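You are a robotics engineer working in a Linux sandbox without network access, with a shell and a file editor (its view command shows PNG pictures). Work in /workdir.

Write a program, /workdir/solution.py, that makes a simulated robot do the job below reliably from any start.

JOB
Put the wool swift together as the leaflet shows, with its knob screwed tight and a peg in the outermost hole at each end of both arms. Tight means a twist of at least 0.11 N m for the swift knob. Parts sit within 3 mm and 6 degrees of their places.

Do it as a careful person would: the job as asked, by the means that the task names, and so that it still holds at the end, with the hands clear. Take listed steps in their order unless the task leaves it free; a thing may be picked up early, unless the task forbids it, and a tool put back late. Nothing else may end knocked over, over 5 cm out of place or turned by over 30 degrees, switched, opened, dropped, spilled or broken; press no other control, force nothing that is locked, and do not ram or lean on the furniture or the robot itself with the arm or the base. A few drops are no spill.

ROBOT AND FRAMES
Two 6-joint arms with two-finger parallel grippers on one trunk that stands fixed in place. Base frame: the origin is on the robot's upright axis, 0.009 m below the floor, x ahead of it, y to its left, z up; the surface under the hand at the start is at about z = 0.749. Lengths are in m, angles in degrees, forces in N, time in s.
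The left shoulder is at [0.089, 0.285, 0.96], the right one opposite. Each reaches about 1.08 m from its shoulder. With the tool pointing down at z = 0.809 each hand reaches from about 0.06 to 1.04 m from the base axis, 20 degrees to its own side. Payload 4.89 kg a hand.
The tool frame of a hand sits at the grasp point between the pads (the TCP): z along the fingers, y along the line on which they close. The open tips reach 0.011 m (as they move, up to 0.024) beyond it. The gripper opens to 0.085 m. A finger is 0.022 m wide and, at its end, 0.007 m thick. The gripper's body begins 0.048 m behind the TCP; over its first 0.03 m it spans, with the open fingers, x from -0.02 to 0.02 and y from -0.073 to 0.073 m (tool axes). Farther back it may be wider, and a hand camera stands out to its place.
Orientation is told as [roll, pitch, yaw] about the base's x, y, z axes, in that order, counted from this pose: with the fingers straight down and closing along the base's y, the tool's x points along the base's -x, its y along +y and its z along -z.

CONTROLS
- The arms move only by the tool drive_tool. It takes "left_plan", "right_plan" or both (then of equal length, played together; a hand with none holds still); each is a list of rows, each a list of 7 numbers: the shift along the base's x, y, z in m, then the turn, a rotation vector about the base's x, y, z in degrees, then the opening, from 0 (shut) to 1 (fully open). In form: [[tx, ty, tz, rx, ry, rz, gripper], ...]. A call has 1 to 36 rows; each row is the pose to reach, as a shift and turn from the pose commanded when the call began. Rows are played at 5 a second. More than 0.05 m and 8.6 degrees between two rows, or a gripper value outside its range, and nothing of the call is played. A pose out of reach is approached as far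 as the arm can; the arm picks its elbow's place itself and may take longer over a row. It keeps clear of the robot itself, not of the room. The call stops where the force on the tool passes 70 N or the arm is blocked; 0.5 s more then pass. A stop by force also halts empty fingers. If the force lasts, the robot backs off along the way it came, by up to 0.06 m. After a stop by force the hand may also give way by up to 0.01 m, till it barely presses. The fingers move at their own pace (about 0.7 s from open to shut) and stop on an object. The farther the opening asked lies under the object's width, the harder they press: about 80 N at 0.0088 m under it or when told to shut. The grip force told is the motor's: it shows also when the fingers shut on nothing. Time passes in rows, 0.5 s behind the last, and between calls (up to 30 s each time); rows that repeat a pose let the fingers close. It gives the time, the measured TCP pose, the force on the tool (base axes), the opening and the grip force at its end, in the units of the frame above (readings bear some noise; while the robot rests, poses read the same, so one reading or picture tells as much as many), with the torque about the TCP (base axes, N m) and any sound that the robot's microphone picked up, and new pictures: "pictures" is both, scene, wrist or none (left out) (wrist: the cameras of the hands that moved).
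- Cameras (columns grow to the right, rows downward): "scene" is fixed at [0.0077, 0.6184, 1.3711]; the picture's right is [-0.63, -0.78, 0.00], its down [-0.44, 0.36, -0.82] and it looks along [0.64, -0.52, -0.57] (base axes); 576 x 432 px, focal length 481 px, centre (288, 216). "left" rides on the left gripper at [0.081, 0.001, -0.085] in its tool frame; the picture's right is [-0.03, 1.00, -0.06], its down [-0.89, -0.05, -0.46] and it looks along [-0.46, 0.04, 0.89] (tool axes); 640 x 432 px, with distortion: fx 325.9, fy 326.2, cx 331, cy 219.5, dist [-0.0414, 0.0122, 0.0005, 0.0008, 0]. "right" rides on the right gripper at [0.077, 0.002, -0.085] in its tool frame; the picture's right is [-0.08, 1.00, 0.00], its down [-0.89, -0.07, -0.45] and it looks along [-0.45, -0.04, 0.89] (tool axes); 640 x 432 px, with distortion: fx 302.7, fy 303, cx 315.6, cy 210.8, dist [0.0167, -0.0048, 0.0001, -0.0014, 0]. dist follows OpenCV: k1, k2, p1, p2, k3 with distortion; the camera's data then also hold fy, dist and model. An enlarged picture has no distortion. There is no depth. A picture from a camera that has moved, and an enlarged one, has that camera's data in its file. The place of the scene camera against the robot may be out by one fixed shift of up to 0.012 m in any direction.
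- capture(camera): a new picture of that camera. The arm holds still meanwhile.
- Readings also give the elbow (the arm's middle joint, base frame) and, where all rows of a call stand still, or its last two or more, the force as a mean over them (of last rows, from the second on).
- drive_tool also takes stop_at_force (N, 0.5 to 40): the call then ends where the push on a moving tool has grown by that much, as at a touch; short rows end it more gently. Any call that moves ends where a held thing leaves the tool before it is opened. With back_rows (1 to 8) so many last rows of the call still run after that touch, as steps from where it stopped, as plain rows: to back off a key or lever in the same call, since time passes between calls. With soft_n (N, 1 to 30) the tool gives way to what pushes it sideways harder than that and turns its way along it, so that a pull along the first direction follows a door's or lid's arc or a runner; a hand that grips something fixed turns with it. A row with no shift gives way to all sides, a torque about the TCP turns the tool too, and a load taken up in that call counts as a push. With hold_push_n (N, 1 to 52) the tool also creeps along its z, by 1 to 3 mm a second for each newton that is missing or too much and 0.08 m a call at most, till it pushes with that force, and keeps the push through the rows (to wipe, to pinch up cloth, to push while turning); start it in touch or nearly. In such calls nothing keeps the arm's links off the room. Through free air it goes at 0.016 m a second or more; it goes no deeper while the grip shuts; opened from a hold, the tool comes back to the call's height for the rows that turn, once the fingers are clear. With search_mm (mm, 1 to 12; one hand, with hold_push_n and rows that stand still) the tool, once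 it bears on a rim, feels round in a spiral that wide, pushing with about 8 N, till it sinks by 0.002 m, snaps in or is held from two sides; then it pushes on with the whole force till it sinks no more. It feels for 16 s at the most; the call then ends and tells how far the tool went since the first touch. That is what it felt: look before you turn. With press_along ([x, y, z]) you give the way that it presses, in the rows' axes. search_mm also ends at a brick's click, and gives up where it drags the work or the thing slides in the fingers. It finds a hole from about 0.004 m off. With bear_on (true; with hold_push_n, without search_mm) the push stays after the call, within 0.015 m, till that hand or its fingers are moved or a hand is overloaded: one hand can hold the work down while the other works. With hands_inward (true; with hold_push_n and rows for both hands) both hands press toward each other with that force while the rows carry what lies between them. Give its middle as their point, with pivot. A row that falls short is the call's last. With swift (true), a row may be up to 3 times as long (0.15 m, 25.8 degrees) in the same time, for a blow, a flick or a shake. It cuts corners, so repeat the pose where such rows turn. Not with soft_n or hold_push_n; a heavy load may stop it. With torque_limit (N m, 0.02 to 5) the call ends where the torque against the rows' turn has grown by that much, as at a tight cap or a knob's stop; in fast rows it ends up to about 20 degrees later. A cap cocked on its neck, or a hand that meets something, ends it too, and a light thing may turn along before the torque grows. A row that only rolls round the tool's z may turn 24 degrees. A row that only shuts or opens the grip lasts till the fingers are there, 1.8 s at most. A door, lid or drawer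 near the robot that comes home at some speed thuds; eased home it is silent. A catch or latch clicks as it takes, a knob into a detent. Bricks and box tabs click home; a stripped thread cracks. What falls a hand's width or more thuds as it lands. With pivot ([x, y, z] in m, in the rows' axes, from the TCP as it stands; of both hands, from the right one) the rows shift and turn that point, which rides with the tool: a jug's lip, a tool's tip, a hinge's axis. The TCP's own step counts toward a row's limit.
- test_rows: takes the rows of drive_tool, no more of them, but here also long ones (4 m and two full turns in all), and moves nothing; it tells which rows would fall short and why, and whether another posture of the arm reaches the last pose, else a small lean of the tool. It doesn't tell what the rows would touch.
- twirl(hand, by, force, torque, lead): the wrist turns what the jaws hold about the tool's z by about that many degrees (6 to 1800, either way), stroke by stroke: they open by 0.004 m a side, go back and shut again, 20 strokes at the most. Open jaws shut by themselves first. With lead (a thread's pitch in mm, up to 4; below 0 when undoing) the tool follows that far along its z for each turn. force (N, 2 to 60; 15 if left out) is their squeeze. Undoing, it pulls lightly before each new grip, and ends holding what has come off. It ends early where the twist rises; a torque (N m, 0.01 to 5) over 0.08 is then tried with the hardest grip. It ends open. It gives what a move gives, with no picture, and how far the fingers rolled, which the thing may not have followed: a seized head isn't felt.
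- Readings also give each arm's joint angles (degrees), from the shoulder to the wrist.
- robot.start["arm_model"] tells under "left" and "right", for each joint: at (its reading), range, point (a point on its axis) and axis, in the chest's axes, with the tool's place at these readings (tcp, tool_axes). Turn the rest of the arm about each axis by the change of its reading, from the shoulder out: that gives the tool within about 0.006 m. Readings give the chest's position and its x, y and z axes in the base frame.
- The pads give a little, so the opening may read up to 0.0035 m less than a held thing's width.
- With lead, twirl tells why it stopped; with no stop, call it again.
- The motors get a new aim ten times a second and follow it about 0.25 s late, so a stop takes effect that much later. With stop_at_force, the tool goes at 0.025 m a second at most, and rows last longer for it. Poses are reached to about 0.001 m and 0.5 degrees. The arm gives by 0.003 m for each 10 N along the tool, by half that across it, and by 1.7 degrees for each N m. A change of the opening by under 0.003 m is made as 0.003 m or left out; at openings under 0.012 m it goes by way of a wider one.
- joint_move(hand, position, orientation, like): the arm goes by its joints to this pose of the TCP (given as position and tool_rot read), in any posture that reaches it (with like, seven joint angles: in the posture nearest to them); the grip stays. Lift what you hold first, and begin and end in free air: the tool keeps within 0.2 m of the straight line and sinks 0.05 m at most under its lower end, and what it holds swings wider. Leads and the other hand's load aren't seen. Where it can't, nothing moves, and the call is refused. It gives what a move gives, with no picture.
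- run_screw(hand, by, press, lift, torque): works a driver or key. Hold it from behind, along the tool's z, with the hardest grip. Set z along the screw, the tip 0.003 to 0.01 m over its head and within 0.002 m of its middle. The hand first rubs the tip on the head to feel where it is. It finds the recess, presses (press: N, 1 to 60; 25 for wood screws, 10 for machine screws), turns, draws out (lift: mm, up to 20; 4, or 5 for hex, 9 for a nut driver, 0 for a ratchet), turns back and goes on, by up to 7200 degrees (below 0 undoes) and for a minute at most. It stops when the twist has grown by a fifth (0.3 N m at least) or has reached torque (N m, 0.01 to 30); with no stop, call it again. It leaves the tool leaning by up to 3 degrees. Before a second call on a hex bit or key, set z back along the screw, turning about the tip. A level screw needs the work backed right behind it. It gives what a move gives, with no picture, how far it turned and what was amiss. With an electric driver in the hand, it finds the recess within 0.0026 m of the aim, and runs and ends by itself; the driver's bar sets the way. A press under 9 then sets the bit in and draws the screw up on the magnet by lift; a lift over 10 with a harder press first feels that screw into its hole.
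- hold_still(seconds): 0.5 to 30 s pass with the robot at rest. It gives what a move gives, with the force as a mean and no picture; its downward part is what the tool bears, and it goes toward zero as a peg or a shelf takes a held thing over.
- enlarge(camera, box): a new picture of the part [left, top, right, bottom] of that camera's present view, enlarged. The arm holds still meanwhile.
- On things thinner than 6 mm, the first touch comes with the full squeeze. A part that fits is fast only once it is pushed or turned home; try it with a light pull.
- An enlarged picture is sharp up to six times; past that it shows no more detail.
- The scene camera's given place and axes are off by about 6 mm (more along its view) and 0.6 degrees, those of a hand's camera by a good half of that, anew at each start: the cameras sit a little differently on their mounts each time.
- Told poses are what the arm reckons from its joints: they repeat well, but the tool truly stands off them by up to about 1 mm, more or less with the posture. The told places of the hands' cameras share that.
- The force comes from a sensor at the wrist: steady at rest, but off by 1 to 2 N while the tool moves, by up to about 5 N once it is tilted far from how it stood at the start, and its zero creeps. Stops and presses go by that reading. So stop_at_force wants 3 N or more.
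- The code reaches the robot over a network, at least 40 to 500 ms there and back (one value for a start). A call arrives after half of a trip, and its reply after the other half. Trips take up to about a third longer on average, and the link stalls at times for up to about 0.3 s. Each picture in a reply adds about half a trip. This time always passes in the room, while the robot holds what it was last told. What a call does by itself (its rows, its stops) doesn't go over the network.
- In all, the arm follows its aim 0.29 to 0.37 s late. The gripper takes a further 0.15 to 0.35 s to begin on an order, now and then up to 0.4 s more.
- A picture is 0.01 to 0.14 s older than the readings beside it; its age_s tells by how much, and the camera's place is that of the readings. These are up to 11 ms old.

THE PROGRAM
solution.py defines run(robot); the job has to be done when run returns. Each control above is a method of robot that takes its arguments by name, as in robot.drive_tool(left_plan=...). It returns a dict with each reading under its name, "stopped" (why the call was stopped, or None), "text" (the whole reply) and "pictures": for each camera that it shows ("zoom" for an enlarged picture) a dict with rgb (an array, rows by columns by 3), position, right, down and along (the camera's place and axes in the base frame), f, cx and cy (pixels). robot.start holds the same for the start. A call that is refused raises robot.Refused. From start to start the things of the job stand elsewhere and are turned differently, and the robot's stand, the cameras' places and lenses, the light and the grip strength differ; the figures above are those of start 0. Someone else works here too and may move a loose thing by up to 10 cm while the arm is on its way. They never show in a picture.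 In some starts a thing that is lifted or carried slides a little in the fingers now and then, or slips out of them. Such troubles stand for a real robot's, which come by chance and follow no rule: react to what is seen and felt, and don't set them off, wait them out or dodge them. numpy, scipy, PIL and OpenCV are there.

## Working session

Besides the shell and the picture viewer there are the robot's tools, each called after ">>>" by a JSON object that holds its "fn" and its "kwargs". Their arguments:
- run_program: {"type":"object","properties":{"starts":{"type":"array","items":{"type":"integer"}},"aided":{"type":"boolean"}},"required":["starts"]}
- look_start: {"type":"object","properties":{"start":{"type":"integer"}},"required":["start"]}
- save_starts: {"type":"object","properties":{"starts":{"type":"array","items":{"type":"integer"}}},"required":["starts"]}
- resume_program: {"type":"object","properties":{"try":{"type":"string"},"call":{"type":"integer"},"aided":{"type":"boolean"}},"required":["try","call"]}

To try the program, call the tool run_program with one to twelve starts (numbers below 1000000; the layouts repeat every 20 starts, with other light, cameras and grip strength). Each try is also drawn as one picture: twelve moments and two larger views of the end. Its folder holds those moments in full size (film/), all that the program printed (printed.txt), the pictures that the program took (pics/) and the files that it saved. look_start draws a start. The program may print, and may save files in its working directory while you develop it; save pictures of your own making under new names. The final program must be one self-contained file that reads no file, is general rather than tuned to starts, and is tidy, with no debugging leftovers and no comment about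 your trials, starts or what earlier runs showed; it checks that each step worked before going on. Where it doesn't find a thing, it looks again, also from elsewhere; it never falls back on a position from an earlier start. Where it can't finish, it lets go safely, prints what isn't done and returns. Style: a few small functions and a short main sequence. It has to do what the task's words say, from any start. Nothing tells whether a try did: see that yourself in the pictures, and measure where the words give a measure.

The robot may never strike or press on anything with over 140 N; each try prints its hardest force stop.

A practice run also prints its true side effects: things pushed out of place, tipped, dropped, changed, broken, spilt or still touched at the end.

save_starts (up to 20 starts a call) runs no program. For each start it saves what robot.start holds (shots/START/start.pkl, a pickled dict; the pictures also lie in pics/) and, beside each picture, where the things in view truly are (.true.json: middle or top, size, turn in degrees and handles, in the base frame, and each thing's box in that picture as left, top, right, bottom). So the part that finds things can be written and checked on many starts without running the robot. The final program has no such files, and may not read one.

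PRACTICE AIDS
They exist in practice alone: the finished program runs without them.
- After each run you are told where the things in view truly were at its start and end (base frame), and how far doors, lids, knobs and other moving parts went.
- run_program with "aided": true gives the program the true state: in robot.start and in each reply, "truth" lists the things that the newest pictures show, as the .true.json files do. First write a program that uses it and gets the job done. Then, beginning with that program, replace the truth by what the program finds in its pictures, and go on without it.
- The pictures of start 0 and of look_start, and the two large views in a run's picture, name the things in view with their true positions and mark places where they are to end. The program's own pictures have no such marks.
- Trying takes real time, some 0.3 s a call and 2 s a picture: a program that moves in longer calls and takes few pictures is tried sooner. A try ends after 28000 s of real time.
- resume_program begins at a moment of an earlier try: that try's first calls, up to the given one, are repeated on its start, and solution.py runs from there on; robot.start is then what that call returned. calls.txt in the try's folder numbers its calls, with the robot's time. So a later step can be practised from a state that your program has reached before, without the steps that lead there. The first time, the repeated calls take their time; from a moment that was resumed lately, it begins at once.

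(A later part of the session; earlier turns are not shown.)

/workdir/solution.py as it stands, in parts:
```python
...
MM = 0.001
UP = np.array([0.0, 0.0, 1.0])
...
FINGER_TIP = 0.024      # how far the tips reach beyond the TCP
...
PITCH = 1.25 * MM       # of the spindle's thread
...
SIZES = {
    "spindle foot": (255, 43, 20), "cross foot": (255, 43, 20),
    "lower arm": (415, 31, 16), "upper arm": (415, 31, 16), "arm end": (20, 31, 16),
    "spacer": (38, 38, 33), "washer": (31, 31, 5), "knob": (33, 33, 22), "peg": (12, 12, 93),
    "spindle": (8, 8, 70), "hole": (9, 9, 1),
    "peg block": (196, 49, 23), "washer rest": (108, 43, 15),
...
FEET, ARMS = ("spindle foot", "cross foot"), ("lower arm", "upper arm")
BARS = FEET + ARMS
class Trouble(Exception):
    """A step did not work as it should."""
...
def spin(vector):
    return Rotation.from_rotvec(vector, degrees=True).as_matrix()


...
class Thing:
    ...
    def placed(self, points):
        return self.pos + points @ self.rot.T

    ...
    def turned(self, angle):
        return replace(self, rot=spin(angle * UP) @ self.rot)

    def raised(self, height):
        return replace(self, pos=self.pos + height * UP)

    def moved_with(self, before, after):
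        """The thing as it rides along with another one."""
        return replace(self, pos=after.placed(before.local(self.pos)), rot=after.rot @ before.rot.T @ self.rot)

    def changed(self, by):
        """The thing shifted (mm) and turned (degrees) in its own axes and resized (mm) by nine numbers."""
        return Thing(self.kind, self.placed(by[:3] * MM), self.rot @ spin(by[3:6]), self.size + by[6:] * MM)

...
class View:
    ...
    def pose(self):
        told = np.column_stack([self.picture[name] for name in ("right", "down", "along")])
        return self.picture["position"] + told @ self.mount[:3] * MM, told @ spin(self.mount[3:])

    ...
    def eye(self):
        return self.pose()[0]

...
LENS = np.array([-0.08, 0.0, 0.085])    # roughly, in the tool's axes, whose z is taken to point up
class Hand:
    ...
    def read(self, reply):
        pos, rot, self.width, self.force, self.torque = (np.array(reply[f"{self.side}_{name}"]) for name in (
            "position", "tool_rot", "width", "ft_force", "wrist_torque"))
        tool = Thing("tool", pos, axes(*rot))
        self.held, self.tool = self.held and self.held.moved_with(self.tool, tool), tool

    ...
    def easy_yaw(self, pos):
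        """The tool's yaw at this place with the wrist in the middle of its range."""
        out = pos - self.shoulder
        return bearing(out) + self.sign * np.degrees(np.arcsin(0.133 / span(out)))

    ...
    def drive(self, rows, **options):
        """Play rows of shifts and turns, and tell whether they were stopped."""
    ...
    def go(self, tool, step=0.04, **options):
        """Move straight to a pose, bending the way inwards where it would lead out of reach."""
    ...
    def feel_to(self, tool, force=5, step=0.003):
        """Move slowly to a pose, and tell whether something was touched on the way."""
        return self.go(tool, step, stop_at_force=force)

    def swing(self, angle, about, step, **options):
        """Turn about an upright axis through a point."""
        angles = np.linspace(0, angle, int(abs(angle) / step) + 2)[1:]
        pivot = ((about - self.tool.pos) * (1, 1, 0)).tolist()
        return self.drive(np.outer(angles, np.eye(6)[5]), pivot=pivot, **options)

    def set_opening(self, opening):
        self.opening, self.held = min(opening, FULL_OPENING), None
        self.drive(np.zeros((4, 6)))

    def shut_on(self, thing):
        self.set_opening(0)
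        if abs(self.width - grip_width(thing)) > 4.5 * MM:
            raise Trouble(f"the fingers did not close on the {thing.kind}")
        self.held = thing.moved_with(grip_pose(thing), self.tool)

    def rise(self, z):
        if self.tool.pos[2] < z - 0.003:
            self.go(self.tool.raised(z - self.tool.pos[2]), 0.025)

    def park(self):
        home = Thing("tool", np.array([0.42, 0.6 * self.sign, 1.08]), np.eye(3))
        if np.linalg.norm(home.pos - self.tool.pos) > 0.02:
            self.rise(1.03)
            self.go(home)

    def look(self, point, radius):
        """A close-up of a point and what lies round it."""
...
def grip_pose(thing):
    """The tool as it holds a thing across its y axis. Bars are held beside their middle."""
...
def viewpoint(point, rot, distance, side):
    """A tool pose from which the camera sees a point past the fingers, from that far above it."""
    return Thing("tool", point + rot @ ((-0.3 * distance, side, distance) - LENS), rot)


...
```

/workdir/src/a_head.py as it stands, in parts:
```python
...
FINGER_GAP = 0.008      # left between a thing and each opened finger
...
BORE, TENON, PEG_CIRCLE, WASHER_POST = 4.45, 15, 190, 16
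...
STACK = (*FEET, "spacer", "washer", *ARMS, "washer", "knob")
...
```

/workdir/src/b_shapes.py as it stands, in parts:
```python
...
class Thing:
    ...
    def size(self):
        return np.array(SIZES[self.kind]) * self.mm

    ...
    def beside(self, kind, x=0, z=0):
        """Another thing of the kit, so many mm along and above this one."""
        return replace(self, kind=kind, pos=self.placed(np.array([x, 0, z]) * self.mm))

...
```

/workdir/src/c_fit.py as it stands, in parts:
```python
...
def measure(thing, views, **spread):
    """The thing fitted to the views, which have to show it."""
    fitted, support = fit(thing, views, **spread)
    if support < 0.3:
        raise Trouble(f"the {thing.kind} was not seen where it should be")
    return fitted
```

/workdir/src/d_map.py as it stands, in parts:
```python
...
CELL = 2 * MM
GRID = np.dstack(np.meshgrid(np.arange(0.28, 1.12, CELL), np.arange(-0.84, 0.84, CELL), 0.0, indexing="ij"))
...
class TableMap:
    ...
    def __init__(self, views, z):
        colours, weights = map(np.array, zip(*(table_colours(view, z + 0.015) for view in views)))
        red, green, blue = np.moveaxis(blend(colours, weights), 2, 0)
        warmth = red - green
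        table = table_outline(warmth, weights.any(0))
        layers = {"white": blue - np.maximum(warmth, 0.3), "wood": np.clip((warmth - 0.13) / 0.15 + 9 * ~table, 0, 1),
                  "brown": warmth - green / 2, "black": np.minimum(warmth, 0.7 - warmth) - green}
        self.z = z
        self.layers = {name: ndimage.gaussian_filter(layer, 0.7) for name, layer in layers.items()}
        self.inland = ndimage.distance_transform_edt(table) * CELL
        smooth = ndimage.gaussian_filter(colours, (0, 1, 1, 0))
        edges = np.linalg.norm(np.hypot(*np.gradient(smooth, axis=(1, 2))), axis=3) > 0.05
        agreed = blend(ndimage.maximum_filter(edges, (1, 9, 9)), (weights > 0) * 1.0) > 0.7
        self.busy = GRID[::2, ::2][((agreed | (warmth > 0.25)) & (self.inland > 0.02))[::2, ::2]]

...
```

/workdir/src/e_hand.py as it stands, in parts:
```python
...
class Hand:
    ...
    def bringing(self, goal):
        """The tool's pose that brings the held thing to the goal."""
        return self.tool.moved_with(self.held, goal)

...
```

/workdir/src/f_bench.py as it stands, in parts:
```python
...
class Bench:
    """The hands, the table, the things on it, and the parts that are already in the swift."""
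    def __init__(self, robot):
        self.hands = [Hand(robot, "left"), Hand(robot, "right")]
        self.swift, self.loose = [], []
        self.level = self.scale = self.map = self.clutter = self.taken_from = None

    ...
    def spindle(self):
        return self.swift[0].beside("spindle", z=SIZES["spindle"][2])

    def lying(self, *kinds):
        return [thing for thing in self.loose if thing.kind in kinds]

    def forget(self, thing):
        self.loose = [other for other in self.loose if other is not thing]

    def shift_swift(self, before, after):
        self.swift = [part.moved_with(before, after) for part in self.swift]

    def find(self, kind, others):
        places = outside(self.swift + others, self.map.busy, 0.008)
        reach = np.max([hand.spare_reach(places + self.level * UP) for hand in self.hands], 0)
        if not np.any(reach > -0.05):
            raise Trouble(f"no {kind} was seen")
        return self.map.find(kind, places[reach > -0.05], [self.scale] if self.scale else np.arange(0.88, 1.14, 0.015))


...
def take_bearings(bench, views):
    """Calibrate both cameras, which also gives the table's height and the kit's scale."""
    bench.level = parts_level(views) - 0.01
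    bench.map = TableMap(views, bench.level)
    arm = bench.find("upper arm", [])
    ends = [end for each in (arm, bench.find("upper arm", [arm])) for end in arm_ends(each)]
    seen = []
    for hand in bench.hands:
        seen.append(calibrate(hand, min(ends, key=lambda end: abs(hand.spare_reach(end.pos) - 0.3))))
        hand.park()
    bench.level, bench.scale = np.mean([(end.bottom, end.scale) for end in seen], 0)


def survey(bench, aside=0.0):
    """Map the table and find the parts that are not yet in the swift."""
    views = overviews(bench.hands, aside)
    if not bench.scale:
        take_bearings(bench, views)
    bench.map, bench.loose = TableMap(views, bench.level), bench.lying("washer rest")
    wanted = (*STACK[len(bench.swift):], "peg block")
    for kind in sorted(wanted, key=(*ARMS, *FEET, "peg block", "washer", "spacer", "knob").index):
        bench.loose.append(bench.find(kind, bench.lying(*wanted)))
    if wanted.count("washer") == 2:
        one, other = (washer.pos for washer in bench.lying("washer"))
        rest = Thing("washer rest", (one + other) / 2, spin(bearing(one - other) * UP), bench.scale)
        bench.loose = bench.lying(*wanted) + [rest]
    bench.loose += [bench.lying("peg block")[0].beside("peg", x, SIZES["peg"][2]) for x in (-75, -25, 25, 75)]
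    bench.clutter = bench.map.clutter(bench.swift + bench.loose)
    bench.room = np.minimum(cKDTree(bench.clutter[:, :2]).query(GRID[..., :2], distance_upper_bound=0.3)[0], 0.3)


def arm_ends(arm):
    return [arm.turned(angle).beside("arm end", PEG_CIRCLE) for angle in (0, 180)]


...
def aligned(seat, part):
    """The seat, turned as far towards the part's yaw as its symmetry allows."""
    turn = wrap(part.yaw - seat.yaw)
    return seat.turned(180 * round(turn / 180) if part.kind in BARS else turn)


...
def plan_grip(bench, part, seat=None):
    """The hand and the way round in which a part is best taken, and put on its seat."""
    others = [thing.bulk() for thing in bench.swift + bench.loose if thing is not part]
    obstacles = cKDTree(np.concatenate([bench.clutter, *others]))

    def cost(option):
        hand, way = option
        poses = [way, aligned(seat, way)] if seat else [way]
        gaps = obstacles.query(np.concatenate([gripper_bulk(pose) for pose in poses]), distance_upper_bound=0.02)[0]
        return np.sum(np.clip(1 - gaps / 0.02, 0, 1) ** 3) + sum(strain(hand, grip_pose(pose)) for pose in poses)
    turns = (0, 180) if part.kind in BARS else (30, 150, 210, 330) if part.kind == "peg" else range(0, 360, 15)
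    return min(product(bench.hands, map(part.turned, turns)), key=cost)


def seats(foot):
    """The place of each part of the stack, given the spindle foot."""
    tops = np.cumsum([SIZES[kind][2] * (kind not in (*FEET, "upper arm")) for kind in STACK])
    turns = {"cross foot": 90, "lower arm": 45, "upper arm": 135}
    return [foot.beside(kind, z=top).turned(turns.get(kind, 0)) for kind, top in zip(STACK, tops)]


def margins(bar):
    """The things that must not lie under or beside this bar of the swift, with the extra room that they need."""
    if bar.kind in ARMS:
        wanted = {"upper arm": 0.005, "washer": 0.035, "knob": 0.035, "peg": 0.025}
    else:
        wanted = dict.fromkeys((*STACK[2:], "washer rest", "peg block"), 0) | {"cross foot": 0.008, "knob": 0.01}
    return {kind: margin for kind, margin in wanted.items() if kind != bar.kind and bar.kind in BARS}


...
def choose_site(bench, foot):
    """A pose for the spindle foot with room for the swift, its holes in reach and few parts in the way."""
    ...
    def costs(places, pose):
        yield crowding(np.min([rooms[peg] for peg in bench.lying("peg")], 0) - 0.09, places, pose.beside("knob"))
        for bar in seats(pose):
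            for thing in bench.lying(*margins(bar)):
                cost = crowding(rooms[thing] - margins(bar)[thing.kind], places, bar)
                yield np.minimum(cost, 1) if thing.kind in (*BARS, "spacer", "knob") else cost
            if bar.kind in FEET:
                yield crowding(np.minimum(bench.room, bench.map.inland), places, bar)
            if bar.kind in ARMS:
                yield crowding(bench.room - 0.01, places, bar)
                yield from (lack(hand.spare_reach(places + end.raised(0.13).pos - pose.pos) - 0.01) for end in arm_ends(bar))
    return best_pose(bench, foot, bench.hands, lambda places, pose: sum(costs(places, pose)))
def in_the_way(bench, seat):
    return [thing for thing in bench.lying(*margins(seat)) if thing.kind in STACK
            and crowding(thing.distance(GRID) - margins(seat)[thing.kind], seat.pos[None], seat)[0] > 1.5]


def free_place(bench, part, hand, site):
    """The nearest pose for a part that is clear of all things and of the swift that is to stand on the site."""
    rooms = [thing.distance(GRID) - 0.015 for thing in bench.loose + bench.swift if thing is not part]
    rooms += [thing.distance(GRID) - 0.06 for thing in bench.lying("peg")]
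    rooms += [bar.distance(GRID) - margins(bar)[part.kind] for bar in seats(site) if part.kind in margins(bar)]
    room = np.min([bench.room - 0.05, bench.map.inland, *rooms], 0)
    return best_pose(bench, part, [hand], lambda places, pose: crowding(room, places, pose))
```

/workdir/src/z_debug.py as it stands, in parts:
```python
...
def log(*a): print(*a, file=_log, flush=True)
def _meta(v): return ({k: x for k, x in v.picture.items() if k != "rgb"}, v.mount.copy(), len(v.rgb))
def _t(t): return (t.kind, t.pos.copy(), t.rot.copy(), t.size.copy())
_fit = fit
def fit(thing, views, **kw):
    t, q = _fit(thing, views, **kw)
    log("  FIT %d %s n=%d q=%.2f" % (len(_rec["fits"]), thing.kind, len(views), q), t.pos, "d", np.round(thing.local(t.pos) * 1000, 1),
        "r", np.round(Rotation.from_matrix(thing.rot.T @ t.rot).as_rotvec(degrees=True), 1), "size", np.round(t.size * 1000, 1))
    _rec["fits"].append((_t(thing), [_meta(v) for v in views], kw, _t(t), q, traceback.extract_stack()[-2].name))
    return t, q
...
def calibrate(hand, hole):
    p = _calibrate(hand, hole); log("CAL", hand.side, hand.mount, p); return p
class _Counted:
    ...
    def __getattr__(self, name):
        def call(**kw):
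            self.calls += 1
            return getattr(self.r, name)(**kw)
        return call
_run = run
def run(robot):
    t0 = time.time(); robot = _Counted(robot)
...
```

```bash
cd /workdir && python - <<'E'
p='src/f_bench.py'; s=open(p).read()
s=s.replace('"peg": 0.025}','"peg": 0.018}').replace("np.minimum(bench.room, bench.map.inland), places, bar)","np.minimum(bench.room, bench.map.inland + 0.015), places, bar)")
s=s.replace("end.raised(0.13).pos - pose.pos) - 0.01)","end.raised(0.11).pos - pose.pos))")
s=s.replace("thing.distance(GRID) - 0.015 for","thing.distance(GRID) - 0.01 for").replace("bench.room - 0.05, bench.map.inland, *rooms","bench.room - 0.05, bench.map.inland + 0.005, *rooms")
s=s.replace("self.level = self.scale = self.map = self.clutter = self.taken_from = None","self.level = self.scale = self.map = self.clutter = self.room = self.taken_from = None")
s=s.replace('''        return self.map.find(kind, places[reach > -0.05], [self.scale] if self.scale else np.arange(0.88, 1.14, 0.015))
''','''        thing = self.map.find(kind, places[reach > -0.05], [self.scale] if self.scale else np.arange(0.88, 1.14, 0.015))
        return thing.beside(kind, z=WASHER_POST * (kind == "washer"))
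''')
s=s.replace("bench.loose = bench.lying(*wanted) + [rest]","bench.loose = bench.lying(*wanted) + [rest.raised(bench.level - rest.bottom)]")
s=s.replace('''    turns = (0, 180) if part.kind in BARS else (30, 150, 210, 330) if part.kind == "peg" else range(0, 360, 15)
''','''    step = 180 if part.kind in BARS else 45 if part.kind == "knob" else 15
    turns = (30, 150, 210, 330) if part.kind == "peg" else range(0, 360, step)
''')
open(p,'w').write(s)
p='src/d_map.py'; s=open(p).read()
s=s.replace("ndimage.distance_transform_edt(table) * CELL","ndimage.distance_transform_edt(ndimage.binary_erosion(table)) * CELL")
open(p,'w').write(s)
p='src/z_debug.py'; s=open(p).read()
s=s.replace("t.rot.copy(), t.size.copy())","t.rot.copy(), t.scale)").replace('"size", np.round(t.size * 1000, 1))','"yaw %.1f s %.3f" % (t.yaw, t.scale))').replace('hand.mount, p); return p','hand.mount, p.pos, p.scale); return p')
s=s.replace('''            return getattr(self.r, name)(**kw)
''','''            r = getattr(self.r, name)(**kw)
            for t in r.get("truth") or []:
                line = (t["name"], t["centre"], t["yaw"], t["tilt"], t["foot_top_z"])
                if str(line) not in _truths: _truths.add(str(line)); log("      TRUTH", *line)
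            for k in r:
                if "sound" in k or "heard" in k: log("   SOUND", r[k]); print(self.calls, "sound", r[k])
            return r
''').replace("_run = run\n","""_truths = set()
def _traced(name):
    f = globals()[name]
    def g(bench, *a, **kw):
        log("==", name, *[getattr(x, "kind", getattr(x, "side", x)) for x in a], "call", bench.hands[0].robot.calls)
        try: return f(bench, *a, **kw)
        except Trouble as t: log("!! TROUBLE in", name, t); raise
    globals()[name] = g
for _n in "survey locate fetch set_down thread_on screw_down straighten_arms set_peg add_part let_go".split():
    if _n in globals(): _traced(_n)
_run = run
""")
open(p,'w').write(s)
E
cat > src/g_handling.py <<'E'

# ---------------------------------------------------------------- handling parts

def headroom(bench, hand):
    """The tool height at which the fingers and what they hold pass over all of the kit."""
    hang = hand.tool.pos[2] - hand.held.bottom if hand.held else FINGER_TIP
    return max(thing.pos[2] for thing in bench.loose + bench.swift) + hang + 0.02


def travel(bench, hand, pose):
    """Move to above a pose, with the other hand out of the way."""
    for other in bench.hands:
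        if other is not hand:
            other.park()
    hand.rise(headroom(bench, hand))
    hand.go(pose.raised(headroom(bench, hand) - pose.pos[2]))


def descend(hand, pose):
    if hand.feel_to(pose, step=0.005):
        raise Trouble(f"the {hand.side} hand met something on its way down")


def side_views(bench, hand, thing, yaw):
    """Two close-ups of a thing, which together also tell its height."""
    views = []
    for side in (-0.3, 0.3):
        distance = headroom(bench, hand) + LENS[2] - thing.pos[2]
        travel(bench, hand, viewpoint(thing.pos, spin(yaw * UP), distance, side))
        views.append(hand.look(thing))
    return views


def look_alikes(kind):
    return next(kinds for kinds in (FEET, ARMS, [kind]) if kind in kinds)


def identify(bench, thing):
    """Measure a thing that the map shows, and tell it from its twin."""
    hand, way = plan_grip(bench, thing)
    views = side_views(bench, hand, thing, way.yaw)
    guesses = [replace(thing, kind=kind) for kind in look_alikes(thing.kind)]
    guesses += [thing.raised(bench.level - thing.bottom)] * (thing.kind == "washer")
    turn = 1.5 if thing.kind in BARS else 15 * (thing.kind == "knob")
    part, support = max((fit(guess, views, (5, 4, 1), (0, 0, turn)) for guess in guesses), key=lambda found: found[1])
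    if support < 0.3:
        raise Trouble(f"the {thing.kind} was not seen where the map shows it")
    bench.forget(thing)
    for twin in bench.lying(part.kind):
        twin.kind = thing.kind
    bench.loose.append(part)
    return part


def locate(bench, kind):
    """The loose part of this kind that lies nearest to the swift."""
    for _ in look_alikes(kind):
        part = identify(bench, min(bench.lying(kind), key=lambda thing: min(
            (other.distance(thing.pos) for other in bench.swift), default=0)))
        if part.kind == kind:
            return part
    raise Trouble(f"no {kind} was seen")


def fetch(bench, part, seat=None):
    """Grip a part and return the hand that holds it."""
    hand, way = plan_grip(bench, part, seat)
    hand.opening = part.size[1] + 2 * FINGER_GAP
    travel(bench, hand, grip_pose(way))
    descend(hand, grip_pose(way).raised(way.pos[2] + FINGER_TIP + 0.012 - grip_pose(way).pos[2]))
    way = measure(way, [hand.look(way)], shift=(2, 2, 0), turn=(0, 0, part.kind in BARS))
    descend(hand, grip_pose(way))
    hand.shut_on(way)
    bench.forget(part)
    bench.taken_from = hand.held
    check_hold(hand)
    return hand


def check_hold(hand):
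    """Measure how the part sits in the fingers."""
    hand.held = measure(hand.held, [hand.look(hand.held)], shift=(2, 0.5, 1), turn=(0.3, 1.5, 0.3 * (hand.held.kind in BARS)))


def lower(hand, goal, force=5):
    """Lower the held part till it rests, and tell how far above its goal that is."""
    hand.feel_to(hand.bringing(goal.raised(-5 * MM)), force)
    return hand.held.pos[2] - goal.pos[2]


def release(hand):
    part = hand.held
    hand.set_opening(part.size[1] + 2 * FINGER_GAP)
    return part


def set_down(bench, hand, place):
    """Lay the held part on the table."""
    place = aligned(place, hand.held)
    travel(bench, hand, hand.bringing(place))
    check_hold(hand)
    descend(hand, hand.bringing(place.raised(0.008)))
    if lower(hand, place) > 3 * MM:
        raise Trouble(f"the {place.kind} did not come down on the table")
    bench.loose.append(release(hand))
    return bench.loose[-1]


def clear_way(bench, seat, site):
    """Set aside the parts that lie where a bar of the swift has to go."""
    for thing in in_the_way(bench, seat):
        part = identify(bench, thing)
        place = free_place(bench, part, plan_grip(bench, part)[0], site)
        set_down(bench, fetch(bench, part, place), place)

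E
cat > src/h_job.py <<'E'

# ---------------------------------------------------------------- the job

def set_up_foot(bench):
    """Stand the spindle foot where there is room for the whole swift."""
    locate(bench, "lower arm")
    foot = locate(bench, "spindle foot")
    site = choose_site(bench, foot)
    clear_way(bench, site, site)
    if not np.allclose(site.placed(np.eye(3)), foot.placed(np.eye(3))):
        foot = set_down(bench, fetch(bench, foot, site), site)
    foot = identify(bench, replace(foot, rot=spin(foot.yaw * UP)))
    bench.forget(foot)
    bench.swift.append(foot)


def next_seat(bench):
    seat = seats(bench.swift[0])[len(bench.swift)]
    return replace(seat, rot=bench.swift[-1].turned(90).rot) if seat.kind == "upper arm" else seat


def thread_on(bench, hand):
    """Bring the held part down over the spindle, till it rests on its seat or on the thread."""
    seat = aligned(next_seat(bench), hand.held)
    if seat.kind == "knob":
        seat = seat.turned(hand.easy_yaw(seat.pos) + 162 - seat.yaw).raised(bench.spindle.pos[2] - seat.bottom - 2.3 * MM)
    tip = measure(bench.spindle, side_views(bench, hand, bench.spindle, seat.yaw), shift=(3, 3, 0.7))
    seat = seat.moved_with(bench.spindle, tip)
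    bench.shift_swift(bench.spindle, tip)
    travel(bench, hand, hand.bringing(seat))
    for x, y, turn in ((0, 0, 0), (1.5, 0, 0.7), (-1.5, 0, -0.7), (0, 1.5, 1.4), (0, -1.5, -1.4)):
        entry = seat.changed(np.array([x, y, 0, 0, 0, turn, 0])).raised(tip.pos[2] - seat.bottom)
        descend(hand, hand.bringing(entry.raised(0.012)))
        check_hold(hand)
        for height in (0.007, 0.003):
            descend(hand, hand.bringing(entry.raised(height)))
        gap = lower(hand, entry.raised(seat.pos[2] - entry.pos[2]))
        if abs(gap) < 2.5 * MM:
            bench.shift_swift(seat, replace(seat, pos=hand.held.raised(-gap).pos))
            return
        hand.rise(hand.bringing(entry).pos[2] + 0.02)
    raise Trouble(f"the {seat.kind} did not go down the spindle")


def screw_down(bench, hand):
    """Turn the held knob stroke by stroke till it is tight. The push keeps the feet from turning along."""
    for _ in range(12):
        start = hand.held
        resisted = any(hand.swing(-157.5, hand.held.pos, 4.5, hold_push_n=20, torque_limit=0.08) for _ in range(2))
        tight = False
        for _ in range(8 * resisted):
            hand.swing(-3, hand.held.pos, 0.8, hold_push_n=20)
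            if hand.torque[2] > 0.25:
                tight = True
                break
        hand.drive(np.zeros((5, 6)), hold_push_n=2)
        knob = replace(start, pos=hand.held.pos * (1, 1, 0) + start.pos[2] * UP)
        bench.shift_swift(start, knob)
        if tight:
            return
        release(hand)
        hand.swing((knob.yaw - hand.tool.yaw) % 360, hand.tool.pos, 23)
        knob = replace(knob, rot=spin(knob.yaw * UP)).raised(-PITCH * 315 / 360)
        hand.go(grip_pose(knob))
        hand.shut_on(knob)
    raise Trouble("the knob did not come tight")


def add_part(bench, kind):
    """Put the next part of the stack on the spindle."""
    part = locate(bench, kind)
    clear_way(bench, next_seat(bench), bench.swift[0])
    hand = fetch(bench, part, next_seat(bench))
    thread_on(bench, hand)
    if kind == "knob":
        screw_down(bench, hand)
    part = release(hand)
    part = replace(part, rot=spin(part.yaw * UP))
    bench.swift.append(part)
    if kind in BARS:
        bench.swift[-1] = measure(part, side_views(bench, hand, part, part.yaw), shift=(1, 1, 1), turn=(0, 0, 2))


def set_peg(bench, index):
    """Stand a peg in the outermost hole at one of the four ends."""
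    end = [end for arm in bench.swift[4:6] for end in arm_ends(arm)][index]
    hand = fetch(bench, locate(bench, "peg"), end.beside("peg", z=SIZES["peg"][2]))
    end = measure(end, side_views(bench, hand, end, hand.tool.yaw), shift=(4, 15, 2), turn=(0, 0, 5))
    for _ in range(3):
        seat = aligned(end.beside("peg", z=SIZES["peg"][2]), hand.held)
        travel(bench, hand, hand.bringing(seat))
        descend(hand, hand.bringing(seat.raised(0.03)))
        view = hand.look(end.raised(0.02))
        hand.held = measure(hand.held, [view, hand.look(hand.held)], shift=(1, 0.3, 1), turn=(1, 2, 0))
        end = measure(end, [view], shift=(1.5, 1.5, 0))
        seat = aligned(end.beside("peg", z=SIZES["peg"][2]), hand.held)
        for height in (0.023, 0.018):
            descend(hand, hand.bringing(seat.raised(height)))
        hand.look(end.raised(0.02))
        hand.feel_to(hand.bringing(seat.raised(0.003)), 3.5, 0.0015)
        fit(end, [hand.look(end.raised(0.02))], shift=(0.5, 0.5, 6))
        hand.feel_to(hand.bringing(seat.raised(-0.012)), 3.5, 0.0015)
        fit(end, [hand.look(end.raised(0.02))], shift=(0.5, 0.5, 6))
        if hand.held.pos[2] < seat.pos[2] + 0.002:
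            hand.go(hand.bringing(seat), 0.003)
            bench.swift.append(release(hand))
            hand.look(end.raised(0.02))
            return
    raise Trouble("the peg did not go into its hole")


def run(robot):
    bench = Bench(robot)
    try:
        survey(bench)
        set_up_foot(bench)
        for kind in STACK[1:]:
            add_part(bench, kind)
        for index in range(4):
            set_peg(bench, index)
    except Trouble as trouble:
        print("Not done:", trouble)
        return
    for hand in bench.hands:
        hand.park()
E
cat > build.sh <<'E'
cd /workdir; cat src/[a-y]_*.py src/z_debug.py > solution.py; python -c "import ast;ast.parse(open('solution.py').read())"; wc -l solution.py
E
sh build.sh; grep -rhi -m2 "sound\|heard" runs/00*/calls.txt runs/00*/printed.txt | head -5
```

```text
1093 solution.py
```

>>> {"fn": "run_program", "kwargs": {"starts": [0,1,2,4,8,17], "aided": true}}

```text
start 0: the program crashed; ended at 120 s after 68 calls; force stops 0; side effects: none; picture: runs/017_start0/film.png
truly, at the start (base frame, m): swift spindle foot middle [0.688, 0.1, 0.794], turned -26.0 degrees; swift cross foot middle [0.519, -0.234, 0.759], turned -66.0 degrees; swift spacer middle [0.565, 0.293, 0.765], turned -63.0 degrees; swift arm middle [0.518, 0.228, 0.757], turned -87.0 degrees; swift arm middle [0.431, 0.226, 0.757], turned -77.0 degrees; swift washer middle [0.67, 0.458, 0.767], turned 47.0 degrees; swift washer middle [0.713, 0.418, 0.767], turned -151.0 degrees; swift peg middle [0.72, -0.071, 0.81], turned 72.0 degrees; swift peg middle [0.742, -0.115, 0.81], turned 171.0 degrees; swift peg middle [0.764, -0.159, 0.81], turned 30.0 degrees; swift peg middle [0.785, -0.202, 0.81], turned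 -33.0 degrees; swift knob middle [0.448, -0.024, 0.76], turned -113.0 degrees; swift peg block middle [0.753, -0.137, 0.76], turned -64.0 degrees; washer rest middle [0.691, 0.438, 0.759], turned -43.0 degrees
truly, at the end (base frame, m): swift spindle foot middle [0.688, 0.1, 0.794], turned -26.0 degrees; swift cross foot middle [0.519, -0.234, 0.759], turned -66.0 degrees; swift spacer middle [0.565, 0.293, 0.765], turned -63.0 degrees; swift arm middle [0.518, 0.228, 0.757], turned -87.0 degrees; swift arm middle [0.431, 0.226, 0.757], turned -77.0 degrees; swift washer middle [0.67, 0.458, 0.767], turned 47.0 degrees; swift washer middle [0.713, 0.418, 0.767], turned -151.0 degrees; swift peg middle [0.72, -0.071, 0.81], turned 72.0 degrees; swift peg middle [0.742, -0.115, 0.81], turned 171.0 degrees; swift peg middle [0.764, -0.159, 0.81], turned 30.0 degrees; swift peg middle [0.785, -0.202, 0.81], turned -33.0 degrees; swift knob middle [0.448, -0.024, 0.76], turned -113.0 degrees; washer rest middle [0.691, 0.438, 0.759], turned -43.0 degrees; wool swift leaflet middle [0.933, 0.201, 0.889], turned -77.0 degrees
calls 68 real 85 s cpu 14
Traceback (most recent call last):
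  File "solution.py", line 1091, in run
    try: _run(robot)
         ~~~~^^^^^^^
  File "solution.py", line 1022, in run
    set_up_foot(bench)
    ~~~~~~~~~~~^^^^^^^
  File "solution.py", line 912, in set_up_foot
    locate(bench, "lower arm")
    ~~~~~~^^^^^^^^^^^^^^^^^^^^
  File "solution.py", line 1083, in g
    try: return f(bench, *a, **kw)
                ~^^^^^^^^^^^^^^^^^
  File "solution.py", line 849, in locate
    part = identify(bench, min(bench.lying(kind), key=lambda thing: min(
  File "solution.py", line 836, in identify
    part, support = max((fit(guess, views, (5, 4, 1), (0, 0, turn)) for guess in guesses), key=lambda found: found[1])
                    ~~~^^^^^^^^^^^^^^^^^^^^^^^^^^^^^^^^^^^^^^^^^^^^^^^^^^^^^^^^^^^^^^^^^^^^^^^^^^^^^^^^^^^^^^^^^^^^^^^
  File "solution.py", line 836, in <genexpr>
    part, support = max((fit(guess, views, (5, 4, 1), (0, 0, turn)) for guess in guesses), key=lambda found: found[1])
                         ~~~^^^^^^^^^^^^^^^^^^^^^^^^^^^^^^^^^^^^^^^
TypeError: fit() takes 2 positional arguments but 4 were given

start 1: the program crashed; ended at 114 s after 68 calls; force stops 0; side effects: none; picture: runs/017_start1/film.png
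truly, at the start (base frame, m): 
truly, at the end (base frame, m): 
calls 68 real 78 s cpu 13
Traceback (most recent call last):
  File "solution.py", line 1091, in run
    try: _run(robot)
         ~~~~^^^^^^^
  File "solution.py", line 1022, in run
    set_up_foot(bench)
    ~~~~~~~~~~~^^^^^^^
  File "solution.py", line 912, in set_up_foot
    locate(bench, "lower arm")
    ~~~~~~^^^^^^^^^^^^^^^^^^^^
  File "solution.py", line 1083, in g
    try: return f(bench, *a, **kw)
                ~^^^^^^^^^^^^^^^^^
  File "solution.py", line 849, in locate
    part = identify(bench, min(bench.lying(kind), key=lambda thing: min(
  File "solution.py", line 836, in identify
    part, support = max((fit(guess, views, (5, 4, 1), (0, 0, turn)) for guess in guesses), key=lambda found: found[1])
                    ~~~^^^^^^^^^^^^^^^^^^^^^^^^^^^^^^^^^^^^^^^^^^^^^^^^^^^^^^^^^^^^^^^^^^^^^^^^^^^^^^^^^^^^^^^^^^^^^^^
  File "solution.py", line 836, in <genexpr>
    part, support = max((fit(guess, views, (5, 4, 1), (0, 0, turn)) for guess in guesses), key=lambda found: found[1])
                         ~~~^^^^^^^^^^^^^^^^^^^^^^^^^^^^^^^^^^^^^^^
TypeError: fit() takes 2 positional arguments but 4 were given

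start 2: the program crashed; ended at 119 s after 69 calls; force stops 0; side effects: none; picture: runs/017_start2/film.png
truly, at the start (base frame, m): 
truly, at the end (base frame, m): 
calls 69 real 82 s cpu 12
Traceback (most recent call last):
  File "solution.py", line 1091, in run
    try: _run(robot)
         ~~~~^^^^^^^
  File "solution.py", line 1022, in run
    set_up_foot(bench)
    ~~~~~~~~~~~^^^^^^^
  File "solution.py", line 912, in set_up_foot
    locate(bench, "lower arm")
    ~~~~~~^^^^^^^^^^^^^^^^^^^^
  File "solution.py", line 1083, in g
    try: return f(bench, *a, **kw)
                ~^^^^^^^^^^^^^^^^^
  File "solution.py", line 849, in locate
    part = identify(bench, min(bench.lying(kind), key=lambda thing: min(
  File "solution.py", line 836, in identify
    part, support = max((fit(guess, views, (5, 4, 1), (0, 0, turn)) for guess in guesses), key=lambda found: found[1])
                    ~~~^^^^^^^^^^^^^^^^^^^^^^^^^^^^^^^^^^^^^^^^^^^^^^^^^^^^^^^^^^^^^^^^^^^^^^^^^^^^^^^^^^^^^^^^^^^^^^^
  File "solution.py", line 836, in <genexpr>
    part, support = max((fit(guess, views, (5, 4, 1), (0, 0, turn)) for guess in guesses), key=lambda found: found[1])
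                         ~~~^^^^^^^^^^^^^^^^^^^^^^^^^^^^^^^^^^^^^^^
TypeError: fit() takes 2 positional arguments but 4 were given

start 4: the program crashed; ended at 129 s after 68 calls; force stops 0; side effects: none; picture: runs/017_start4/film.png
truly, at the start (base frame, m): 
truly, at the end (base frame, m): 
calls 68 real 88 s cpu 13
Traceback (most recent call last):
  File "solution.py", line 1091, in run
    try: _run(robot)
         ~~~~^^^^^^^
  File "solution.py", line 1022, in run
    set_up_foot(bench)
    ~~~~~~~~~~~^^^^^^^
  File "solution.py", line 912, in set_up_foot
    locate(bench, "lower arm")
    ~~~~~~^^^^^^^^^^^^^^^^^^^^
  File "solution.py", line 1083, in g
    try: return f(bench, *a, **kw)
                ~^^^^^^^^^^^^^^^^^
  File "solution.py", line 849, in locate
    part = identify(bench, min(bench.lying(kind), key=lambda thing: min(
  File "solution.py", line 836, in identify
    part, support = max((fit(guess, views, (5, 4, 1), (0, 0, turn)) for guess in guesses), key=lambda found: found[1])
                    ~~~^^^^^^^^^^^^^^^^^^^^^^^^^^^^^^^^^^^^^^^^^^^^^^^^^^^^^^^^^^^^^^^^^^^^^^^^^^^^^^^^^^^^^^^^^^^^^^^
  File "solution.py", line 836, in <genexpr>
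    part, support = max((fit(guess, views, (5, 4, 1), (0, 0, turn)) for guess in guesses), key=lambda found: found[1])
                         ~~~^^^^^^^^^^^^^^^^^^^^^^^^^^^^^^^^^^^^^^^
TypeError: fit() takes 2 positional arguments but 4 were given

start 8: the program crashed; ended at 115 s after 68 calls; force stops 0; side effects: none; picture: runs/017_start8/film.png
truly, at the start (base frame, m): 
truly, at the end (base frame, m): 
calls 68 real 83 s cpu 12
Traceback (most recent call last):
  File "solution.py", line 1091, in run
    try: _run(robot)
         ~~~~^^^^^^^
  File "solution.py", line 1022, in run
    set_up_foot(bench)
    ~~~~~~~~~~~^^^^^^^
  File "solution.py", line 912, in set_up_foot
    locate(bench, "lower arm")
    ~~~~~~^^^^^^^^^^^^^^^^^^^^
  File "solution.py", line 1083, in g
    try: return f(bench, *a, **kw)
                ~^^^^^^^^^^^^^^^^^
  File "solution.py", line 849, in locate
    part = identify(bench, min(bench.lying(kind), key=lambda thing: min(
  File "solution.py", line 836, in identify
    part, support = max((fit(guess, views, (5, 4, 1), (0, 0, turn)) for guess in guesses), key=lambda found: found[1])
                    ~~~^^^^^^^^^^^^^^^^^^^^^^^^^^^^^^^^^^^^^^^^^^^^^^^^^^^^^^^^^^^^^^^^^^^^^^^^^^^^^^^^^^^^^^^^^^^^^^^
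  File "solution.py", line 836, in <genexpr>
    part, support = max((fit(guess, views, (5, 4, 1), (0, 0, turn)) for guess in guesses), key=lambda found: found[1])
                         ~~~^^^^^^^^^^^^^^^^^^^^^^^^^^^^^^^^^^^^^^^
TypeError: fit() takes 2 positional arguments but 4 were given

start 17: the program crashed; ended at 124 s after 69 calls; force stops 0; side effects: none; picture: runs/017_start17/film.png
truly, at the start (base frame, m): 
truly, at the end (base frame, m): 
calls 69 real 85 s cpu 13
Traceback (most recent call last):
  File "solution.py", line 1091, in run
    try: _run(robot)
         ~~~~^^^^^^^
  File "solution.py", line 1022, in run
    set_up_foot(bench)
    ~~~~~~~~~~~^^^^^^^
  File "solution.py", line 912, in set_up_foot
    locate(bench, "lower arm")
    ~~~~~~^^^^^^^^^^^^^^^^^^^^
  File "solution.py", line 1083, in g
    try: return f(bench, *a, **kw)
                ~^^^^^^^^^^^^^^^^^
  File "solution.py", line 849, in locate
    part = identify(bench, min(bench.lying(kind), key=lambda thing: min(
  File "solution.py", line 836, in identify
    part, support = max((fit(guess, views, (5, 4, 1), (0, 0, turn)) for guess in guesses), key=lambda found: found[1])
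                    ~~~^^^^^^^^^^^^^^^^^^^^^^^^^^^^^^^^^^^^^^^^^^^^^^^^^^^^^^^^^^^^^^^^^^^^^^^^^^^^^^^^^^^^^^^^^^^^^^^
  File "solution.py", line 836, in <genexpr>
    part, support = max((fit(guess, views, (5, 4, 1), (0, 0, turn)) for guess in guesses), key=lambda found: found[1])
                         ~~~^^^^^^^^^^^^^^^^^^^^^^^^^^^^^^^^^^^^^^^
TypeError: fit() takes 2 positional arguments but 4 were given
```

```bash
cd /workdir && python - <<'E'
p='src/z_debug.py'; s=open(p).read()
s=s.replace('''def fit(thing, views, **kw):
''','''def fit(thing, views, *a, **kw):
    kw.update(zip(("shift", "turn", "scale"), a))
''').replace('''    try: _run(robot)
''','''    try: _run(robot)
    except Exception as e: print("CRASH", repr(e)[:300], [(f.name, f.lineno) for f in traceback.extract_tb(e.__traceback__)][1:]); log(traceback.format_exc())
''').replace('''        try: return f(bench, *a, **kw)
''','''        if name in ("add_part", "set_peg", "straighten_arms"):
            _rec.setdefault("states", {})[bench.hands[0].robot.calls] = (name, a, bench.level, bench.scale, [h.mount.copy() for h in bench.hands], [_t(t) for t in bench.swift], [_t(t) for t in bench.loose])
        try: return f(bench, *a, **kw)
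''')
open(p,'w').write(s)
E
sh build.sh; grep CAL runs/017*/log.txt
```

```text
1097 solution.py
runs/017_start0/log.txt:CAL left [-0.3399  4.6357 -1.45   -0.116   0.3541  0.4494] [0.5261 0.0415 0.7648] 0.9758736781024823
runs/017_start0/log.txt:CAL right [-2.805   0.1649 -7.1857 -0.2194  0.2746 -0.2662] [0.4737 0.0447 0.7638] 0.9725741457496967
runs/017_start1/log.txt:CAL left [0.2621 4.3829 3.461  0.1122 0.0466 0.0599] [0.5301 0.0757 0.7623] 1.0631078207008797
runs/017_start1/log.txt:CAL right [-0.9145  0.8677  1.8191  0.1048 -0.0921  0.636 ] [0.5303 0.0758 0.7626] 1.0618198843167699
runs/017_start17/log.txt:CAL left [ 1.9021  2.3394 -0.4257 -0.0952 -0.1444  0.2535] [0.6008 0.2353 0.757 ] 1.0442858292011488
runs/017_start17/log.txt:CAL right [ 0.148   1.8229 -4.3429 -0.0783 -0.0657  0.3355] [0.5281 0.2087 0.7563] 1.0457343651714945
runs/017_start2/log.txt:CAL left [ 2.6697 -2.1584  0.8394  0.0114 -0.2563  0.5069] [0.7045 0.4727 0.7648] 1.0768753907783872
runs/017_start2/log.txt:CAL right [ 0.368  -0.7763  1.4166 -0.1304  0.2353  0.6425] [0.5979 0.0408 0.7645] 1.074561173593976
runs/017_start4/log.txt:CAL left [ 6.3921 -0.5017 -1.7551  0.2166 -0.312   0.0376] [0.484  0.0667 0.75  ] 1.0155072137609236
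runs/017_start4/log.txt:CAL right [ 4.0406  3.5755 -2.1631  0.113   0.3047  0.2152] [0.4843 0.0665 0.7511] 1.0145002817758604
runs/017_start8/log.txt:CAL left [ 1.2383  5.4424 -9.7336  0.1551 -0.1478 -0.0737] [0.5544 0.0386 0.7539] 0.9508362824667846
runs/017_start8/log.txt:CAL right [-0.763  -0.5313  2.8571  0.3117 -0.1311  0.1888] [ 0.6738 -0.1798  0.7546] 0.9502461688995436
```

>>> {"fn": "run_program", "kwargs": {"starts": [0,1,2,4,8,17], "aided": true}}

```text
start 0: the program ran to its end; ended at 264 s after 146 calls; force stops 0; side effects: sw foot is still touched; picture: runs/018_start0/film.png
truly, at the start (base frame, m): swift spindle foot middle [0.688, 0.1, 0.794], turned -26.0 degrees; swift cross foot middle [0.519, -0.234, 0.759], turned -66.0 degrees; swift spacer middle [0.565, 0.293, 0.765], turned -63.0 degrees; swift arm middle [0.518, 0.228, 0.757], turned -87.0 degrees; swift arm middle [0.431, 0.226, 0.757], turned -77.0 degrees; swift washer middle [0.67, 0.458, 0.767], turned 47.0 degrees; swift washer middle [0.713, 0.418, 0.767], turned -151.0 degrees; swift peg middle [0.72, -0.071, 0.81], turned 72.0 degrees; swift peg middle [0.742, -0.115, 0.81], turned 171.0 degrees; swift peg middle [0.764, -0.159, 0.81], turned 30.0 degrees; swift peg middle [0.785, -0.202, 0.81], turned -33.0 degrees; swift knob middle [0.448, -0.024, 0.76], turned -113.0 degrees; swift peg block middle [0.753, -0.137, 0.76], turned -64.0 degrees; washer rest middle [0.691, 0.438, 0.759], turned -43.0 degrees
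truly, at the end (base frame, m): swift spindle foot middle [0.583, -0.209, 0.794], turned -66.0 degrees; swift cross foot middle [0.583, -0.207, 0.869], turned 23.0 degrees; swift spacer middle [0.565, 0.293, 0.765], turned -63.0 degrees; swift arm middle [0.518, 0.228, 0.757], turned -87.0 degrees; swift arm middle [0.431, 0.226, 0.757], turned -77.0 degrees; swift washer middle [0.67, 0.458, 0.767], turned 47.0 degrees; swift washer middle [0.713, 0.418, 0.767], turned -151.0 degrees; swift peg middle [0.72, -0.071, 0.81], turned 72.0 degrees; swift peg middle [0.742, -0.115, 0.81], turned 171.0 degrees; swift peg middle [0.764, -0.159, 0.81], turned 30.0 degrees; swift peg middle [0.785, -0.202, 0.81], turned -33.0 degrees; swift knob middle [0.448, -0.024, 0.76], turned -113.0 degrees; swift peg block middle [0.753, -0.137, 0.76], turned -64.0 degrees
Not done: the cross foot did not go down the spindle
calls 146 real 191 s cpu 19

start 1: the program ran to its end; ended at 227 s after 117 calls; force stops 0; side effects: sw base is still touched; picture: runs/018_start1/film.png
truly, at the start (base frame, m): 
truly, at the end (base frame, m): 
Not done: the spindle foot did not come down on the table
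calls 117 real 155 s cpu 16

start 2: the program ran to its end; ended at 933 s after 469 calls; force stops 0; side effects: none; picture: runs/018_start2/film.png
truly, at the start (base frame, m): 
truly, at the end (base frame, m): swift spindle foot middle [0.681, -0.144, 0.797], turned 124.0 degrees; swift cross foot middle [0.682, -0.144, 0.758], turned -146.0 degrees; swift spacer middle [0.681, -0.144, 0.787], turned 51.0 degrees; swift arm middle [0.681, -0.144, 0.819], turned -11.0 degrees; swift arm middle [0.682, -0.144, 0.819], turned -101.0 degrees; swift washer middle [0.682, -0.144, 0.83], turned 149.0 degrees; swift washer middle [0.681, -0.144, 0.808], turned -11.0 degrees; swift peg middle [0.919, -0.109, 0.756], turned 163.0 degrees; swift peg middle [0.479, -0.105, 0.87], turned -59.0 degrees; swift peg middle [0.643, -0.345, 0.87], turned -147.0 degrees; swift peg middle [0.72, 0.058, 0.87], turned -26.0 degrees; swift knob middle [0.681, -0.144, 0.847], turned 43.0 degrees
calls 469 real 1071 s cpu 30

start 4: the program ran to its end; ended at 1036 s after 490 calls; force stops 0; side effects: none; picture: runs/018_start4/film.png
truly, at the start (base frame, m): 
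truly, at the end (base frame, m): swift spindle foot middle [0.546, -0.001, 0.782], turned -40.0 degrees; swift spacer middle [0.546, -0.001, 0.772], turned -48.0 degrees; swift arm middle [0.546, -0.002, 0.803], turned -174.0 degrees; swift arm middle [0.547, -0.001, 0.803], turned -85.0 degrees; swift washer middle [0.546, -0.001, 0.813], turned 11.0 degrees; swift washer middle [0.546, -0.001, 0.792], turned -152.0 degrees; swift peg middle [0.565, -0.195, 0.851], turned 159.0 degrees; swift peg middle [0.529, 0.192, 0.851], turned 5.0 degrees; swift knob middle [0.546, -0.001, 0.829], turned -30.0 degrees
calls 490 real 1203 s cpu 32

start 8: the program ran to its end; ended at 996 s after 496 calls; force stops 0; side effects: none; picture: runs/018_start8/film.png
truly, at the start (base frame, m): 
truly, at the end (base frame, m): swift spindle foot middle [0.62, -0.095, 0.783], turned -38.0 degrees; swift cross foot middle [0.62, -0.096, 0.749], turned -128.0 degrees; swift spacer middle [0.62, -0.096, 0.775], turned 61.0 degrees; swift arm middle [0.62, -0.096, 0.803], turned -173.0 degrees; swift arm middle [0.62, -0.095, 0.803], turned -83.0 degrees; swift washer middle [0.62, -0.096, 0.813], turned -43.0 degrees; swift washer middle [0.62, -0.095, 0.793], turned 121.0 degrees; swift peg middle [0.717, -0.077, 0.747], turned -83.0 degrees; swift peg middle [0.439, -0.119, 0.848], turned 148.0 degrees; swift peg middle [0.643, -0.276, 0.848], turned 7.0 degrees; swift peg middle [0.596, 0.085, 0.849], turned -160.0 degrees; swift knob middle [0.62, -0.095, 0.828], turned -104.0 degrees
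428 sound thud
calls 496 real 1233 s cpu 31

start 17: the program ran to its end; ended at 1076 s after 499 calls; force stops 0; side effects: none; picture: runs/018_start17/film.png
truly, at the start (base frame, m): 
truly, at the end (base frame, m): swift spindle foot middle [0.661, -0.185, 0.788], turned -50.0 degrees; swift cross foot middle [0.66, -0.185, 0.75], turned -140.0 degrees; swift spacer middle [0.66, -0.185, 0.779], turned -38.0 degrees; swift arm middle [0.661, -0.186, 0.81], turned -5.0 degrees; swift arm middle [0.661, -0.186, 0.81], turned -95.0 degrees; swift washer middle [0.661, -0.186, 0.821], turned 178.0 degrees; swift washer middle [0.661, -0.186, 0.799], turned -1.0 degrees; swift peg middle [0.679, 0.014, 0.86], turned 168.0 degrees; swift peg middle [0.642, -0.385, 0.86], turned -37.0 degrees; swift peg middle [0.461, -0.167, 0.86], turned -118.0 degrees; swift peg middle [0.881, -0.056, 0.748], turned 151.0 degrees; swift knob middle [0.661, -0.185, 0.837], turned 127.0 degrees; washer rest middle [0.701, 0.589, 0.751], turned -81.0 degrees
calls 499 real 1314 s cpu 32
```

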